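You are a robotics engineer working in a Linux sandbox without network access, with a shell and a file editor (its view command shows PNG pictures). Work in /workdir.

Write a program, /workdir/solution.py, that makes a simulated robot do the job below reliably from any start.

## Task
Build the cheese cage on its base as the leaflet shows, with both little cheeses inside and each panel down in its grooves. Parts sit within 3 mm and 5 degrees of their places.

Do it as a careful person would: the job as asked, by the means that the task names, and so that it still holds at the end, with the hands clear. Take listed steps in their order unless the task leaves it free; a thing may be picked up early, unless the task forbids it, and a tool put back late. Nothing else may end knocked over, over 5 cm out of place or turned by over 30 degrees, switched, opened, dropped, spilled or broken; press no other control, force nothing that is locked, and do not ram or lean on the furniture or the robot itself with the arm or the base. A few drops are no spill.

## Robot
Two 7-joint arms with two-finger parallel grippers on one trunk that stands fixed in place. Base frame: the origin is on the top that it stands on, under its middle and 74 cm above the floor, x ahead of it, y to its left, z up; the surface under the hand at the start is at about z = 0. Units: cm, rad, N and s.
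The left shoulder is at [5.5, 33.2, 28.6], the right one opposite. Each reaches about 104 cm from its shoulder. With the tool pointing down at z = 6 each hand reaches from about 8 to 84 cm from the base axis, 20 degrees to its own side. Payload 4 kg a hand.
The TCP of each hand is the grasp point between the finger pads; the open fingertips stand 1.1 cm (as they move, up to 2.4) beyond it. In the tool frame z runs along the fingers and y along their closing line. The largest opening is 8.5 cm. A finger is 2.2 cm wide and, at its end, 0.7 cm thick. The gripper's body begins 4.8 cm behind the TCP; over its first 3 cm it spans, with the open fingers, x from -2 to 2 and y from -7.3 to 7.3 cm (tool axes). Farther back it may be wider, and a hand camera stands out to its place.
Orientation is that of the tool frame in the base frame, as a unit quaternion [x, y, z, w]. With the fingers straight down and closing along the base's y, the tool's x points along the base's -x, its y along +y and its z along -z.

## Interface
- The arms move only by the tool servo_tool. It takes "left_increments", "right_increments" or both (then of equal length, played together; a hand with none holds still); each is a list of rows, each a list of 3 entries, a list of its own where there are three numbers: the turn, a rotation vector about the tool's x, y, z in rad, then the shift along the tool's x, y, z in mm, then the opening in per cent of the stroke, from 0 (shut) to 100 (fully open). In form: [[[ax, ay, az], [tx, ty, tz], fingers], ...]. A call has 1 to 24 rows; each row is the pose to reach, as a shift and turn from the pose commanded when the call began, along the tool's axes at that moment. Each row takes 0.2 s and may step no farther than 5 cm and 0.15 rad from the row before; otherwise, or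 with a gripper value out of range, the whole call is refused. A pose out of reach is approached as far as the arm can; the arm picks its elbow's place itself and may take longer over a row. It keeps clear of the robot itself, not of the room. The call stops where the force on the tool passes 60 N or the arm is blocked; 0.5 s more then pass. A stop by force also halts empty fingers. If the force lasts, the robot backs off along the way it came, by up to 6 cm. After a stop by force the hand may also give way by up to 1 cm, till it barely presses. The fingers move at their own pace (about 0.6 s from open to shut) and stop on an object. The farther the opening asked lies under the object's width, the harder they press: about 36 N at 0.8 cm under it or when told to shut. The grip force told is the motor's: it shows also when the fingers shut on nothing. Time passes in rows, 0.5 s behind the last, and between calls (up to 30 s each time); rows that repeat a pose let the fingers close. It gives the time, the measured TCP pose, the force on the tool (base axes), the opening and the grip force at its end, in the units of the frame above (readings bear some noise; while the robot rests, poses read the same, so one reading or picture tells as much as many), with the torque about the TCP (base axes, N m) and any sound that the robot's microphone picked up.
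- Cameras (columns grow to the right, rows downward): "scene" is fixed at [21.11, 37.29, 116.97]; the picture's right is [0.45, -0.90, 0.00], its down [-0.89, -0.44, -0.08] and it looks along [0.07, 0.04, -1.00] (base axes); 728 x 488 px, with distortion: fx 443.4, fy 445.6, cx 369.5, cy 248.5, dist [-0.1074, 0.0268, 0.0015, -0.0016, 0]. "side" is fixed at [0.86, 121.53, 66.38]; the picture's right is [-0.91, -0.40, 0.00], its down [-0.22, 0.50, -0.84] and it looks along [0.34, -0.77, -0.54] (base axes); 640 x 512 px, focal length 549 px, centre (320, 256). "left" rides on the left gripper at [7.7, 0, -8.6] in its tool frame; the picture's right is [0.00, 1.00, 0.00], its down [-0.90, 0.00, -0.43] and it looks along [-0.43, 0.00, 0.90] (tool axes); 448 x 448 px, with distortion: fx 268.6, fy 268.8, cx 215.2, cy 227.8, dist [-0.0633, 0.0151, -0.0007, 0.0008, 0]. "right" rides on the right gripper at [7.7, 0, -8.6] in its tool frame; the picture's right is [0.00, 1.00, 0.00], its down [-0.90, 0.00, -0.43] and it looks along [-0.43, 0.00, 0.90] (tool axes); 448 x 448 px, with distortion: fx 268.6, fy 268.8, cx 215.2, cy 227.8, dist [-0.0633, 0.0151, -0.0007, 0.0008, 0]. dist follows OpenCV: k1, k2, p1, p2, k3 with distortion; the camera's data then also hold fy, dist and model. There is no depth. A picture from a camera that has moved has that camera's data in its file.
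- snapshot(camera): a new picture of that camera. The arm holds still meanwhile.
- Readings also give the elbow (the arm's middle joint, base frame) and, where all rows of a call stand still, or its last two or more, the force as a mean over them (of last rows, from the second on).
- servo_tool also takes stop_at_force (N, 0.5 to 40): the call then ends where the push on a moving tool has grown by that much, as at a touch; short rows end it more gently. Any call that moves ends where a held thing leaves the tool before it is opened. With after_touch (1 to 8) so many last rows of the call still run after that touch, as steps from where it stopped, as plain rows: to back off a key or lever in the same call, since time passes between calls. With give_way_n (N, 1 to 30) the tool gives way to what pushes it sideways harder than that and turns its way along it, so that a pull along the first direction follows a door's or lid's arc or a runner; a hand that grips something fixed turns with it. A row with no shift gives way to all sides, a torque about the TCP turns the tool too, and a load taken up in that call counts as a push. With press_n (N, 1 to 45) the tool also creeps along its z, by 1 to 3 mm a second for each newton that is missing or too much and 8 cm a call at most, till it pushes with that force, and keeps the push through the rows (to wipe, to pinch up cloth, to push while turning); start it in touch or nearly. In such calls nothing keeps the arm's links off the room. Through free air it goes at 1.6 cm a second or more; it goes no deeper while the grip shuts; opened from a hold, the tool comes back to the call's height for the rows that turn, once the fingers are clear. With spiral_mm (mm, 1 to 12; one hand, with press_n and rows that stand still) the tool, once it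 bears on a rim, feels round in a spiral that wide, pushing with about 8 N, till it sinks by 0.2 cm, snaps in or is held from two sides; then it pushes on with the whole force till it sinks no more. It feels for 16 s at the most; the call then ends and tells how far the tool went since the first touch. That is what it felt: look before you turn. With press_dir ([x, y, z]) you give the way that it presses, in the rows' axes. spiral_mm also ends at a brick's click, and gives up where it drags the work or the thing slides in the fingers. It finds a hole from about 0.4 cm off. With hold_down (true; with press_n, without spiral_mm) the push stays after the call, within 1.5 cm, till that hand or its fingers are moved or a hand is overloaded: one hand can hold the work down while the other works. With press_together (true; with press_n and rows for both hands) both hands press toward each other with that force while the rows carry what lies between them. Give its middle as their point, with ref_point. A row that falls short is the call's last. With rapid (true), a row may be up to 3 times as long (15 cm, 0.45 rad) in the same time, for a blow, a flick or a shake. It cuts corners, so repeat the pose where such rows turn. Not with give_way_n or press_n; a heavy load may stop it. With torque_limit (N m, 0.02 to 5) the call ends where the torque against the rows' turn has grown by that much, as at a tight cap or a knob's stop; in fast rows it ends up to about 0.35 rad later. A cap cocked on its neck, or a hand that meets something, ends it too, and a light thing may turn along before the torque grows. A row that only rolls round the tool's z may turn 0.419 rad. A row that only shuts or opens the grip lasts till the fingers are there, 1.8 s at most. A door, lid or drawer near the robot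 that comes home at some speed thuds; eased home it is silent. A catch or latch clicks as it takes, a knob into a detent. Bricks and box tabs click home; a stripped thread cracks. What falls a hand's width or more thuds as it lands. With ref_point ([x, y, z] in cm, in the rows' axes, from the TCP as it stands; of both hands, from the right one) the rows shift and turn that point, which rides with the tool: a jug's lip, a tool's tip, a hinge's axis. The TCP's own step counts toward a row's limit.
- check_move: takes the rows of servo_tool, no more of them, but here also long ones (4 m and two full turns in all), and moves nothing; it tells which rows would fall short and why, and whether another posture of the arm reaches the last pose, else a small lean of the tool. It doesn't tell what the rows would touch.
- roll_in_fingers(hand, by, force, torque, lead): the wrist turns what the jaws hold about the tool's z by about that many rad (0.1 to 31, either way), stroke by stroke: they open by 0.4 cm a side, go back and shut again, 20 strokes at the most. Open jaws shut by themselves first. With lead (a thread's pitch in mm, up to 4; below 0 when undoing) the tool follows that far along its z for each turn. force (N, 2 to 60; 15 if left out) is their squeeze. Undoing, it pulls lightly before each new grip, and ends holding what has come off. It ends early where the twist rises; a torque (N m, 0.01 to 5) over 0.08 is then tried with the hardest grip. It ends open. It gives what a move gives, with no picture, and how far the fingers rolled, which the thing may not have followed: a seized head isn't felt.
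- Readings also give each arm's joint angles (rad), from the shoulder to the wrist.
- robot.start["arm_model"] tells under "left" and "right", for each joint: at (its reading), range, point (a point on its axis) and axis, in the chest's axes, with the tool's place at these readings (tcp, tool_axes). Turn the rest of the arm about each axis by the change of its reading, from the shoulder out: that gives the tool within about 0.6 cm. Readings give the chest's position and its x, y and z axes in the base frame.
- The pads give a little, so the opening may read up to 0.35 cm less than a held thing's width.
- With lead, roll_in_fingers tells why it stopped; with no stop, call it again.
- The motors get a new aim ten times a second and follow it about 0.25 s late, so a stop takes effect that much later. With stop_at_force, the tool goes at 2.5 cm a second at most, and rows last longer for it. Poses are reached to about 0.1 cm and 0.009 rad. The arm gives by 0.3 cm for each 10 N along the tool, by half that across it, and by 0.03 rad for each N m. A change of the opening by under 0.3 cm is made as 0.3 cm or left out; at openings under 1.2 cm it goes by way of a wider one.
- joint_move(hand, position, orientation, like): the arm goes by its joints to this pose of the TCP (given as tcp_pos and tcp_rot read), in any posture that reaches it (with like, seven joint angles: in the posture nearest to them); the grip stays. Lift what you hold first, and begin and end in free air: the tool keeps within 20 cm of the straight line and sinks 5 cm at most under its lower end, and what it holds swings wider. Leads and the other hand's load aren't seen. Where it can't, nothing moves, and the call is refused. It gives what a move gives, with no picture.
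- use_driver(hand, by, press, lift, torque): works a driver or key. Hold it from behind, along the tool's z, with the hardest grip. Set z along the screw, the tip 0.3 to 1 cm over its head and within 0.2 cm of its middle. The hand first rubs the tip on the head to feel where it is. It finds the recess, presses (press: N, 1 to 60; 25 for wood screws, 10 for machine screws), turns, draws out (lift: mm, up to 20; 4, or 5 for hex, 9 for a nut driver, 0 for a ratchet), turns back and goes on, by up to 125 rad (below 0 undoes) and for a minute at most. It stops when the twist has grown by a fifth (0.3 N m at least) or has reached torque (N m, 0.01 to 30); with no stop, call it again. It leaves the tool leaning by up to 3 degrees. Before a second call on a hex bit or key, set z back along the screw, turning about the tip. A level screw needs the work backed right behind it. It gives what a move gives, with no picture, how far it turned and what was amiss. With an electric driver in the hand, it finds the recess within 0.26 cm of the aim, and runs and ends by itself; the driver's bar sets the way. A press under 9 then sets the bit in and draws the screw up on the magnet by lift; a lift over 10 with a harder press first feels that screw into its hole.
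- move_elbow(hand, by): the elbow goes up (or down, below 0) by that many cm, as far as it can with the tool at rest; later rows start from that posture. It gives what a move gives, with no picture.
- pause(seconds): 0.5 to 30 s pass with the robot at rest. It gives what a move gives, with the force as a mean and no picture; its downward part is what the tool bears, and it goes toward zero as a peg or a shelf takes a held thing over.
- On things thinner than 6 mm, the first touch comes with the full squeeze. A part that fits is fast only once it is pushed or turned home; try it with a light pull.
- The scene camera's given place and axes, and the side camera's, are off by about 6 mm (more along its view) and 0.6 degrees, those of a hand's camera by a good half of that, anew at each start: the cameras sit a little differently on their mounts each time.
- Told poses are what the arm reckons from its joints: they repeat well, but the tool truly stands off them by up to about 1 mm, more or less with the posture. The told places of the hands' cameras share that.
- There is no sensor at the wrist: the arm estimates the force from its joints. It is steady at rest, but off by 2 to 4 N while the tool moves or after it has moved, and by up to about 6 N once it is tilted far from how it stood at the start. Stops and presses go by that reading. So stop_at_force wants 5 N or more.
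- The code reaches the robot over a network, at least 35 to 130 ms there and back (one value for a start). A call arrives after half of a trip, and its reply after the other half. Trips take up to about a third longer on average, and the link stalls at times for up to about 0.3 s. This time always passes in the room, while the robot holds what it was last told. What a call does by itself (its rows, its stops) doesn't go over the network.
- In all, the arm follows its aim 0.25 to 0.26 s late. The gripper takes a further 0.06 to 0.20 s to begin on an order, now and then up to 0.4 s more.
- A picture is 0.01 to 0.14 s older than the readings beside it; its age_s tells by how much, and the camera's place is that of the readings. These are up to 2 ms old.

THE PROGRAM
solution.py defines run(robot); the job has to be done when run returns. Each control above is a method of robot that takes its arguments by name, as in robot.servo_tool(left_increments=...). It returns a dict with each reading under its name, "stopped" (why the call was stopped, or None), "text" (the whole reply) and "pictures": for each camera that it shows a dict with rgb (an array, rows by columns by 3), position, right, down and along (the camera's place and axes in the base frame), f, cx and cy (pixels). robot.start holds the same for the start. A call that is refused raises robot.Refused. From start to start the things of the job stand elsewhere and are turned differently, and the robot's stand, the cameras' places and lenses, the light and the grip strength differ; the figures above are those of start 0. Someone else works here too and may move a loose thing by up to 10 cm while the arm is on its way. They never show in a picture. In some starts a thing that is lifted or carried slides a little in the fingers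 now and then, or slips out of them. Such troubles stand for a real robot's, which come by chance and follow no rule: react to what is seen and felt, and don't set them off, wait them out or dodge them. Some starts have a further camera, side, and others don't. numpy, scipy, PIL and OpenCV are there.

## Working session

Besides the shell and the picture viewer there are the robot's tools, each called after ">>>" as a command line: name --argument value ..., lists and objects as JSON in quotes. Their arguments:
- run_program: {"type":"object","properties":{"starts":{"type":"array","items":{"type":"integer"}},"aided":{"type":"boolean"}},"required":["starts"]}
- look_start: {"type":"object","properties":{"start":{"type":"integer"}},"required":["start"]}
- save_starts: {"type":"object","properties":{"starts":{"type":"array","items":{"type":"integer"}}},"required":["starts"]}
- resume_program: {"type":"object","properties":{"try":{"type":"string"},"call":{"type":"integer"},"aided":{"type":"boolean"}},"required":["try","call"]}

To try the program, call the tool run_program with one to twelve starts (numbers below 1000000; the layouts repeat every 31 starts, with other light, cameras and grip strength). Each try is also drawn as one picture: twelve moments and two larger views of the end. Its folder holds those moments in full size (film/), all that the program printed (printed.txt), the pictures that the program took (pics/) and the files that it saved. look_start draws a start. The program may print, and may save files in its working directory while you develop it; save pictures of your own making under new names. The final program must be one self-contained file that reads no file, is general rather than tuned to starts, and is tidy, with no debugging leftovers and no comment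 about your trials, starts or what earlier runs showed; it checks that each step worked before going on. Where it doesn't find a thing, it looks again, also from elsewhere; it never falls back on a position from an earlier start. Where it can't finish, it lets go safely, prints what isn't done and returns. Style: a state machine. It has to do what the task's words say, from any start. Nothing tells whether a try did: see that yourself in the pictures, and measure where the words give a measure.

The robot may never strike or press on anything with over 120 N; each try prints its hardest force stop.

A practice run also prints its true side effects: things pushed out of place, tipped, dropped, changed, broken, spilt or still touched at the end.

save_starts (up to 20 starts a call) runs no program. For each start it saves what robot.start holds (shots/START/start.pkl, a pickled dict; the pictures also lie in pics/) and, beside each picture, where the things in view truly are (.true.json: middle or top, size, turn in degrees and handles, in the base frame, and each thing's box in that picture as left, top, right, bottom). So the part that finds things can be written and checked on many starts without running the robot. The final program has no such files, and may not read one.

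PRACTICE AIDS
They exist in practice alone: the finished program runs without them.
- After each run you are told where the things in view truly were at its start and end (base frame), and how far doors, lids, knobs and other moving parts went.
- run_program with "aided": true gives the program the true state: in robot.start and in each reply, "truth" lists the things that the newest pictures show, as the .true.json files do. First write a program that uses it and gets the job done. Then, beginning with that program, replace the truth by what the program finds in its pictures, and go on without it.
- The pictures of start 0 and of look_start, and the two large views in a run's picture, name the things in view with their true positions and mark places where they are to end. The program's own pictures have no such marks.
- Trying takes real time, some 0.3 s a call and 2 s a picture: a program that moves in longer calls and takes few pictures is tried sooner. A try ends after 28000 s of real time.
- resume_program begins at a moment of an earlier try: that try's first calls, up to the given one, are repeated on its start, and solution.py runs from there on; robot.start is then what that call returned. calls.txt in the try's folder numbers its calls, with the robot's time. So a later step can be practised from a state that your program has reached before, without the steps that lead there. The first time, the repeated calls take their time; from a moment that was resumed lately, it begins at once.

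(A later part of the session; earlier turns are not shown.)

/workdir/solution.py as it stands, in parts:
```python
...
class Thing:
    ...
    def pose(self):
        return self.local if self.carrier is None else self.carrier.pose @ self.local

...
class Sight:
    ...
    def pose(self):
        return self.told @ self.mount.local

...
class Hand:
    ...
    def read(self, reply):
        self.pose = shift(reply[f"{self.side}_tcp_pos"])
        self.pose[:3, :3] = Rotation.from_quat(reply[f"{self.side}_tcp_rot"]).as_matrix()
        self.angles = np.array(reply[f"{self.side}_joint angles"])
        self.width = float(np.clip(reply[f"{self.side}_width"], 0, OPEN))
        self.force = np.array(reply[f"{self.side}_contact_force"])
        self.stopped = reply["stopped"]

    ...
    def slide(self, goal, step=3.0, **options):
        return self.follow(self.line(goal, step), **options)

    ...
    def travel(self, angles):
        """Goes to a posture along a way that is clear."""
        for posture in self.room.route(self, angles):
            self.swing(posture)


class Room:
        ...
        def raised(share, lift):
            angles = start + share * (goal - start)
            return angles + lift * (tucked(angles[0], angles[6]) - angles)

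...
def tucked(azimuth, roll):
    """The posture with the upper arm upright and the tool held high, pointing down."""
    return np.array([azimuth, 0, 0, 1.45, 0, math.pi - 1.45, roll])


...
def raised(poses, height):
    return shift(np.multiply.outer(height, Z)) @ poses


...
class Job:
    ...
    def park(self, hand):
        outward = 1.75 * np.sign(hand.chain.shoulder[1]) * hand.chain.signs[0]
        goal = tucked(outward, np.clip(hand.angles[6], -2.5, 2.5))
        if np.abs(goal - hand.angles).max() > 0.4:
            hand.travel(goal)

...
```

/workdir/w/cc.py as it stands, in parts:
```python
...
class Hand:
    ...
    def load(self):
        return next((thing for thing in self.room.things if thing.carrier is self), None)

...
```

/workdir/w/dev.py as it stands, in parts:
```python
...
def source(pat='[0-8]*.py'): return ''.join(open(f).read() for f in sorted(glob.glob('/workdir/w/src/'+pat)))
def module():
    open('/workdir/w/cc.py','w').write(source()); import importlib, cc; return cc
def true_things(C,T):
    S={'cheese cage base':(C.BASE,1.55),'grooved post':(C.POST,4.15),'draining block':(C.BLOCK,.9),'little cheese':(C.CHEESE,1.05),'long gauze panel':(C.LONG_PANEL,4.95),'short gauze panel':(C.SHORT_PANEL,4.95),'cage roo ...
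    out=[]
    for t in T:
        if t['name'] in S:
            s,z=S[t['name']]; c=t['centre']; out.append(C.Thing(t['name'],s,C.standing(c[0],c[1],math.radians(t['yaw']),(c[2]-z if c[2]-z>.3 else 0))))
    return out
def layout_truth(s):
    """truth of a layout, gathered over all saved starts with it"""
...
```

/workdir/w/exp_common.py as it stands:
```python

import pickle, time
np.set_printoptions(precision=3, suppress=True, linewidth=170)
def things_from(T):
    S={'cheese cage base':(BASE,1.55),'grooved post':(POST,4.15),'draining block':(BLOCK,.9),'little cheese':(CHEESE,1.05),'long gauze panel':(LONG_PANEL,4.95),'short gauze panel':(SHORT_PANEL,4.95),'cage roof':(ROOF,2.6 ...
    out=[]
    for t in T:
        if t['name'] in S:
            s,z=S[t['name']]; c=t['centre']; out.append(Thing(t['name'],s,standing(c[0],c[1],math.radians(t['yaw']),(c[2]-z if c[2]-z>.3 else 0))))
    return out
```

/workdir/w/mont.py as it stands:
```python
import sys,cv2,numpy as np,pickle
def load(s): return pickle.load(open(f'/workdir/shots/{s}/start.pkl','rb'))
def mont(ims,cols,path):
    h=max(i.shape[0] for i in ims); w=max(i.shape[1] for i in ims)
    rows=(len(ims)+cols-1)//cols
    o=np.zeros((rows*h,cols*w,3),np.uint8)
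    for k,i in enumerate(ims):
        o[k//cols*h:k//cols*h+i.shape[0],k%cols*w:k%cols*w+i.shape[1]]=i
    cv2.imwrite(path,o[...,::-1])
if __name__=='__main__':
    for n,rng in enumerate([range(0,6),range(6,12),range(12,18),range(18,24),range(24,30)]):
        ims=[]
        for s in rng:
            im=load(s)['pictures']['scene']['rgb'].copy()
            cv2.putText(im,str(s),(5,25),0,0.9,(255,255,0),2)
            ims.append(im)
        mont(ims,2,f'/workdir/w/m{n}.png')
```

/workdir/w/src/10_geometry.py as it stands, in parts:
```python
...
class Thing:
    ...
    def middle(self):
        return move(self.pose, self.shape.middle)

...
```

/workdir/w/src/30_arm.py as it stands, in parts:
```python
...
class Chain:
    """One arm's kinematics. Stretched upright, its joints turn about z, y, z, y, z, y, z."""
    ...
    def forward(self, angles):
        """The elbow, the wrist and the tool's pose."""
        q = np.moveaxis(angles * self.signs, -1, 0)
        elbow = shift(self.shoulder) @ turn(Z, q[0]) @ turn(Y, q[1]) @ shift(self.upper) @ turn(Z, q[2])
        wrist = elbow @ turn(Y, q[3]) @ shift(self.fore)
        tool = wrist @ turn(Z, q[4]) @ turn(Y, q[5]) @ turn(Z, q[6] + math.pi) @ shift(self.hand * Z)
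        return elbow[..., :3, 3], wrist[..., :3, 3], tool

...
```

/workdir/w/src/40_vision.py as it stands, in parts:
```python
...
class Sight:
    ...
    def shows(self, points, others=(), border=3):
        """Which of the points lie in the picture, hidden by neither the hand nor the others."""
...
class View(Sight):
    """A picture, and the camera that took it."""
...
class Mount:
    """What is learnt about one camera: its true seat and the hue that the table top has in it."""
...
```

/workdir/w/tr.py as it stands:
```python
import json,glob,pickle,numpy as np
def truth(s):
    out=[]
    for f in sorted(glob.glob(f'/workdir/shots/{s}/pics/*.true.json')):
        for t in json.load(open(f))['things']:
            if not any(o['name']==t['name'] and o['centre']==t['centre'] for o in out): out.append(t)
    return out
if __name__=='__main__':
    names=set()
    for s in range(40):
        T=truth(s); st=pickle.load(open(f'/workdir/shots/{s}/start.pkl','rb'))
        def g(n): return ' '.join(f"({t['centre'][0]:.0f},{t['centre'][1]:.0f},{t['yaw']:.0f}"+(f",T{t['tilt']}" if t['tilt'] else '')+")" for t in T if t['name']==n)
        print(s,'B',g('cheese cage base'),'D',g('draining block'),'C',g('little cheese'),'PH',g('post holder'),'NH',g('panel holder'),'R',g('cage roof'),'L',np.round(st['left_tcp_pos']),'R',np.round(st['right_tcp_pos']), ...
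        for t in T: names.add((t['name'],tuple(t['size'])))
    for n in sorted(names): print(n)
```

View /workdir/w/a.png

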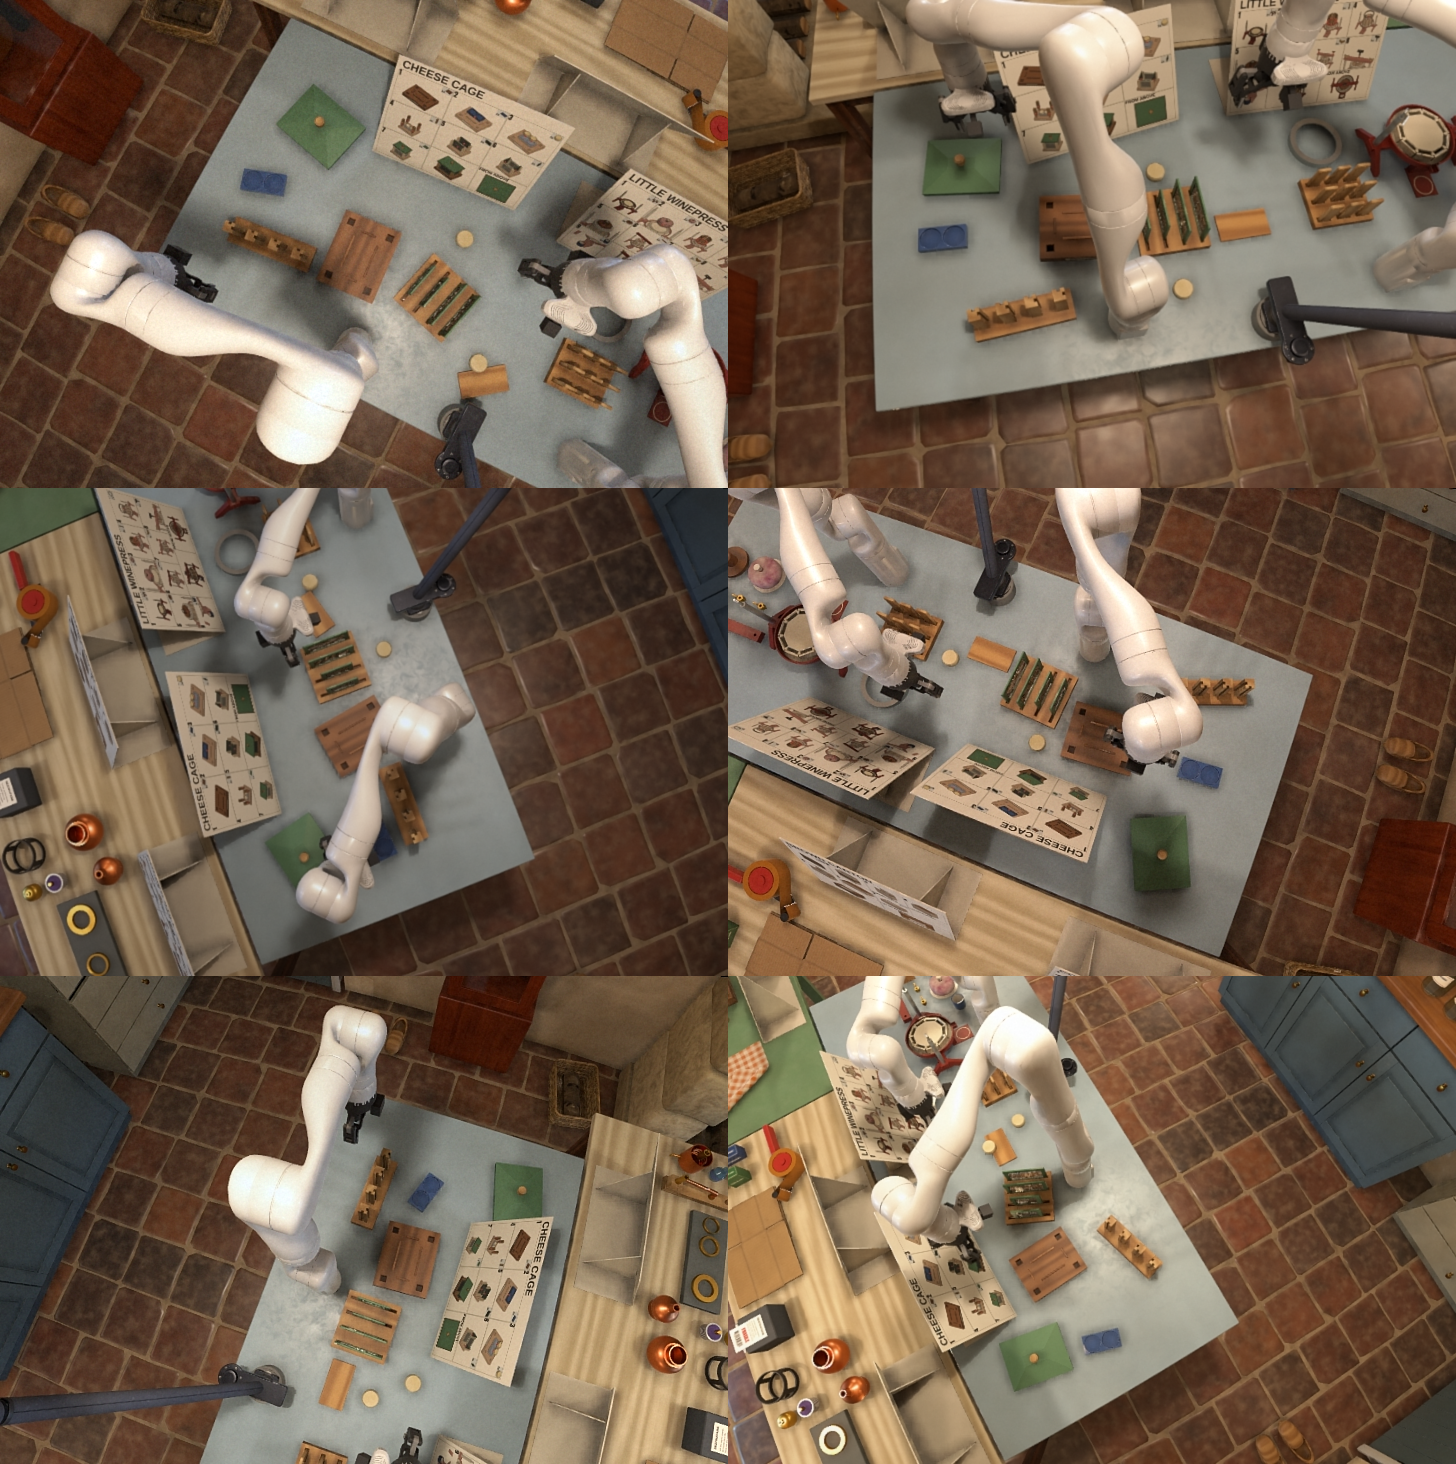

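```bash
cd /workdir/w; python3 - <<'E'
from dev import *
C=module()
st=load(0)
for side in ('left','right'):
    ch=C.Chain(st['arm_model'][side],st['chest position'])
    print(side,ch.signs,ch.limits.T,ch.shoulder,ch.upper,ch.fore,ch.hand)
    for q in ([0,0,0,1.45,0,math.pi-1.45,0],[0,0.35,0,1.1,0,1.69,0],[0,0.35,0,1.1,0,1.2,0],[0,0.5,0,.9,0,1.74,0],[0,0,0,1.45,0,1.0,0]):
        e,w,t=ch.forward(np.array(q)); print(q,e,w,t[:3,3],'x',t[:3,0],'z',t[:3,2])
# is every job thing inside the scene picture?
for s in range(40):
    st=load(s); v=C.View(st['pictures']['scene'],C.Mount())
    out=[t.name for t in true_things(C,layout_truth(s)) if t.name!='leaflet' and not v.shows(t.middle[None],border=10)[0]]
    if out: print(s,out)
for s in range(31):
    T=layout_truth(s); print(s,[(round(t['centre'][0]),round(t['centre'][1]),round(t['yaw'])) for t in T if t['name']=='leaflet'],[(t['centre'],t['tilt']) for t in T if t['name']=='little cheese' and t['centre'][2]>1.2], len([t for t in T if t['name'] in('grooved post','long gauze panel','short gauze panel')]))
E
```

```text
left [-1.  1.  1.  1.  1.  1.  1.] [[-3.054 -2.199 -3.054  0.035 -3.054 -2.042 -3.054]
 [ 3.054  2.199  3.054  2.531  3.054  2.042  3.054]] [ 6.01 32.99 28.57] [ 0.     1.173 42.076] [ 0.    -1.288 31.433] 30.9500130217655
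[0, 0, 0, 1.45, 0, 1.6915926535897932, 0] [ 6.01  34.163 70.646] [37.214 32.875 74.434] [37.214 32.875 43.484] x [1. 0. 0.] z [ 0.  0. -1.]
[0, 0.35, 0, 1.1, 0, 1.69, 0] [20.438 34.163 68.095] [51.642 32.875 71.883] [51.692 32.875 40.933] x [1.    0.    0.002] z [ 0.002  0.    -1.   ]
[0, 0.35, 0, 1.1, 0, 1.2, 0] [20.438 34.163 68.095] [51.642 32.875 71.883] [66.252 32.875 44.598] x [0.882 0.    0.472] z [ 0.472  0.    -0.882]
[0, 0.5, 0, 0.9, 0, 1.74, 0] [26.183 34.163 65.496] [57.159 32.875 70.838] [57.208 32.875 39.888] x [1.    0.    0.002] z [ 0.002  0.    -1.   ]
[0, 0, 0, 1.45, 0, 1.0, 0] [ 6.01  34.163 70.646] [37.214 32.875 74.434] [56.953 32.875 50.596] x [0.77  0.    0.638] z [ 0.638  0.    -0.77 ]
right [ 1.  1. -1.  1. -1.  1. -1.] [[-3.054 -2.199 -3.054  0.035 -3.054 -2.042 -3.054]
 [ 3.054  2.199  3.054  2.531  3.054  2.042  3.054]] [  6.01 -33.01  28.57] [ 0.    -1.175 42.075] [ 0.     1.291 31.443] 30.95007865533114
[0, 0, 0, 1.45, 0, 1.6915926535897932, 0] [  6.01  -34.185  70.645] [ 37.224 -32.894  74.434] [ 37.224 -32.894  43.484] x [1. 0. 0.] z [ 0.  0. -1.]
[0, 0.35, 0, 1.1, 0, 1.69, 0] [ 20.438 -34.185  68.095] [ 51.652 -32.894  71.884] [ 51.701 -32.894  40.934] x [1.    0.    0.002] z [ 0.002  0.    -1.   ]
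[0, 0.35, 0, 1.1, 0, 1.2, 0] [ 20.438 -34.185  68.095] [ 51.652 -32.894  71.884] [ 66.261 -32.894  44.599] x [0.882 0.    0.472] z [ 0.472  0.    -0.882]
[0, 0.5, 0, 0.9, 0, 1.74, 0] [ 26.182 -34.185  65.495] [ 57.168 -32.894  70.839] [ 57.217 -32.894  39.889] x [1.    0.    0.002] z [ 0.002  0.    -1.   ]
[0, 0, 0, 1.45, 0, 1.0, 0] [  6.01  -34.185  70.645] [ 37.224 -32.894  74.434] [ 56.963 -32.894  50.596] x [0.77  0.    0.638] z [ 0.638  0.    -0.77 ]
0 [] [([16.6, 2.1, 1.5], 13)] 8
1 [(60, 22, -5)] [] 8
2 [(55, 26, -9)] [] 8
3 [(62, 32, -80)] [] 8
4 [(58, 24, 8)] [([83.0, -14.1, 1.5], 13)] 8
5 [(55, 23, -2)] [([93.2, 0.0, 1.5], 12)] 8
6 [(65, 21, -96)] [([26.5, -17.5, 1.5], 12)] 8
7 [(58, 27, 1)] [([92.4, -0.3, 1.6], 18)] 8
8 [] [] 8
9 [] [] 8
10 [(58, 29, 11)] [([91.4, -18.9, 1.6], 17)] 8
11 [(50, 25, 0)] [] 8
12 [(56, 44, -87)] [([28.4, 9.3, 1.9], 0)] 8
13 [(61, 31, -103)] [] 8
14 [(54, 27, 0)] [] 8
15 [] [] 8
16 [] [] 8
17 [(59, 26, 0)] [] 8
18 [] [] 8
19 [(60, 17, -70)] [([13.2, -9.3, 1.5], 14)] 8
20 [(52, 32, 1)] [] 8
21 [(60, 40, -89)] [] 8
22 [(57, 28, 9)] [] 8
23 [(64, 15, 8)] [] 8
24 [(56, 26, -90)] [([13.0, 7.8, 1.9], 0)] 8
25 [(57, 29, 10)] [([93.4, -17.5, 1.5], 13)] 8
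26 [(58, 29, -94)] [([24.0, 3.7, 1.6], 18)] 8
27 [(60, 16, -76)] [([33.2, -16.7, 1.9], 0)] 8
28 [(55, -4, -90)] [] 8
29 [] [([15.6, -9.1, 1.6], 17)] 8
30 [(65, 21, -3)] [([82.2, 3.5, 1.7], 21)] 8
```

```bash
cd /workdir/w; cat > exp3.py <<'E'

def run(robot):
    job=Job(robot); room=job.room; out=[]
    for hand in room.hands:
        hand.slide(raised(hand.pose, 42 - hand.pose[2, 3]))
    def shot(cam,hand=None):
        r=robot.snapshot(camera=cam)
        out.append(dict(cam=cam,pic=r['pictures'][cam],truth=r.get('truth'),poses=[h.pose for h in room.hands],angles=[h.angles for h in room.hands],width=[h.width for h in room.hands]))
    for hand in room.hands:
        job.park(hand)
    for cam in robot.start['pictures']:
        if cam not in ('left','right'): shot(cam)
    for hand in room.hands:
        s=np.sign(hand.chain.shoulder[1]) * hand.chain.signs[0]
        for a,q6 in ((1.25,1.55),(0.8,1.0),(0.2,1.6),(0.0,1.0),(-0.8,1.55),(-0.65,0.9)):
            q=tucked(a*s,0); q[5]=q6
            hand.travel(q); shot(hand.side)
        job.park(hand)
    st={k:v for k,v in robot.start.items()}
    pickle.dump(dict(start=st,shots=out),open('out.pkl','wb'))
E
cat > mk.py <<'E'
from dev import *
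open('/workdir/solution.py','w').write(source(sys.argv[2] if len(sys.argv)>2 else '[0-7]*.py')+open('/workdir/w/exp_common.py').read()+open(sys.argv[1]).read())
E
python3 mk.py exp3.py
```

```text
(no output)
```

>>> run_program --starts '[93,94]' --aided true

```text
start 93: the program ran to its end; ended at 73 s after 35 calls; force stops 0; side effects: none; picture: runs/010_start93/film.png
truly, at the start (base frame, cm): cheese cage base middle [27.1, 42.6, 1.6], turned -176.0 degrees; grooved post middle [18.4, 73.5, 6.6], turned -84.0 degrees; grooved post middle [19.1, 67.6, 6.6], turned -84.0 degrees; grooved post middle [19.7, 61.6, 6.6], turned -84.0 degrees; grooved post middle [20.3, 55.6, 6.6], turned -84.0 degrees; draining block middle [33.0, 74.7, 0.9], turned 108.0 degrees; little cheese middle [44.1, 19.7, 1.1], turned 76.0 degrees; little cheese middle [16.6, 2.1, 1.5], turned -36.0 degrees; long gauze panel middle [25.1, 13.0, 5.6], turned -15.0 degrees; long gauze panel middle [26.3, 17.3, 5.6], turned -15.0 degrees; short gauze panel middle [27.4, 21.5, 5.6], turned -15.0 degrees; short gauze panel middle [28.6, 25.7, 5.6], turned -15.0 degrees; cage roof middle [53.9, 68.3, 2.7], turned -104.0 degrees; post holder middle [19.4, 64.6, 1.2], turned -84.0 degrees; panel holder middle [26.9, 19.4, 1.1], turned -15.0 degrees; oak stave middle [31.3, -19.3, 5.2], turned -90.0 degrees
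truly, at the end (base frame, cm): cheese cage base middle [27.1, 42.6, 1.6], turned -176.0 degrees; grooved post middle [18.4, 73.5, 6.6], turned -84.0 degrees; grooved post middle [19.1, 67.6, 6.6], turned -84.0 degrees; grooved post middle [19.7, 61.6, 6.6], turned -84.0 degrees; grooved post middle [20.3, 55.6, 6.6], turned -84.0 degrees; draining block middle [33.0, 74.7, 0.9], turned 108.0 degrees; little cheese middle [44.1, 19.7, 1.1], turned 76.0 degrees; little cheese middle [16.6, 2.1, 1.5], turned -36.0 degrees; long gauze panel middle [25.1, 13.0, 5.6], turned -15.0 degrees; long gauze panel middle [26.3, 17.3, 5.6], turned -15.0 degrees; short gauze panel middle [27.4, 21.5, 5.6], turned -15.0 degrees; short gauze panel middle [28.6, 25.7, 5.6], turned -15.0 degrees; cage roof middle [53.9, 68.3, 2.7], turned -104.0 degrees

start 94: the program ran to its end; ended at 80 s after 35 calls; force stops 0; side effects: none; picture: runs/010_start94/film.png
truly, at the start (base frame, cm): cheese cage base middle [43.7, -20.8, 1.6], turned 105.0 degrees; grooved post middle [7.6, -19.4, 6.6], turned 19.0 degrees; grooved post middle [13.2, -17.4, 6.6], turned 19.0 degrees; grooved post middle [18.9, -15.5, 6.6], turned 19.0 degrees; grooved post middle [24.6, -13.5, 6.6], turned 19.0 degrees; draining block middle [26.1, -3.3, 0.9], turned -171.0 degrees; little cheese middle [58.6, 2.3, 1.1], turned -99.0 degrees; little cheese middle [77.1, -31.2, 1.1], turned 145.0 degrees; long gauze panel middle [72.2, -12.7, 5.6], turned 88.0 degrees; long gauze panel middle [67.8, -12.5, 5.6], turned 88.0 degrees; short gauze panel middle [63.4, -12.4, 5.6], turned 88.0 degrees; short gauze panel middle [59.0, -12.2, 5.6], turned 88.0 degrees; cage roof middle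 [24.3, 18.0, 2.7], turned -6.0 degrees; leaflet middle [59.6, 22.5, 13.3], turned -5.0 degrees; post holder middle [16.1, -16.5, 1.2], turned 19.0 degrees; panel holder middle [65.6, -12.4, 1.1], turned 88.0 degrees
truly, at the end (base frame, cm): cheese cage base middle [43.7, -20.8, 1.6], turned 105.0 degrees; grooved post middle [7.6, -19.4, 6.6], turned 19.0 degrees; grooved post middle [13.2, -17.4, 6.6], turned 19.0 degrees; grooved post middle [18.9, -15.5, 6.6], turned 19.0 degrees; grooved post middle [24.6, -13.5, 6.6], turned 19.0 degrees; draining block middle [26.1, -3.3, 0.9], turned -171.0 degrees; little cheese middle [58.6, 2.3, 1.1], turned -99.0 degrees; little cheese middle [77.1, -31.2, 1.1], turned 145.0 degrees; long gauze panel middle [72.2, -12.7, 5.6], turned 88.0 degrees; long gauze panel middle [67.8, -12.5, 5.6], turned 88.0 degrees; short gauze panel middle [63.4, -12.4, 5.6], turned 88.0 degrees; short gauze panel middle [59.0, -12.2, 5.6], turned 88.0 degrees; cage roof middle [24.3, 18.0, 2.7], turned -6.0 degrees; leaflet middle [15.0, 58.1, 13.3], turned 180.0 degrees
```

```bash
cd /workdir/w; python3 - <<'E'
from dev import *
d=pickle.load(open('/workdir/runs/010_start93/out.pkl','rb'))
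print([s['cam'] for s in d['shots']]); print(d['shots'][3]['truth'][:2]); print(d['start'].keys())
ims=[s['pic']['rgb'] for s in d['shots'] if s['cam'] in('left','right')]
mont([cv2.resize(i,(360,360),interpolation=cv2.INTER_AREA) for i in ims],4,'a.png')
d=pickle.load(open('/workdir/runs/010_start94/out.pkl','rb'))
ims=[s['pic']['rgb'] for s in d['shots'] if s['cam'] in('left','right')]
mont([cv2.resize(i,(360,360),interpolation=cv2.INTER_AREA) for i in ims],4,'b.png')
E
```

```text
['scene', 'side', 'left', 'left', 'left', 'left', 'left', 'left', 'right', 'right', 'right', 'right', 'right', 'right']
[{'name': 'cheese cage base', 'centre': [27.1, 42.6, 1.6], 'size': [20.0, 16.0, 3.1], 'yaw': -176.0, 'tilt': 0, 'foot_top_z': [0.0, 3.1]}, {'name': 'grooved post', 'centre': [18.4, 73.5, 6.6], 'size': [2.6, 2.6, 11.7], 'yaw': -84.0, 'tilt': 0, 'foot_top_z': [0.7, 12.4]}]
dict_keys(['stopped', 'text', 'clock', 'left_tcp_pos', 'left_tcp_rot', 'left_contact_force', 'left_ft_torque', 'left_width', 'left_gripper_force', 'left_joint angles', 'left_elbow', 'right_tcp_pos', 'right_tcp_rot', 'right_contact_force', 'right_ft_torque', 'right_width', 'right_gripper_force', 'right_joint angles', 'right_elbow', 'chest position', 'chest axes', 'truth', 'pictures', 'arm_model'])
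```

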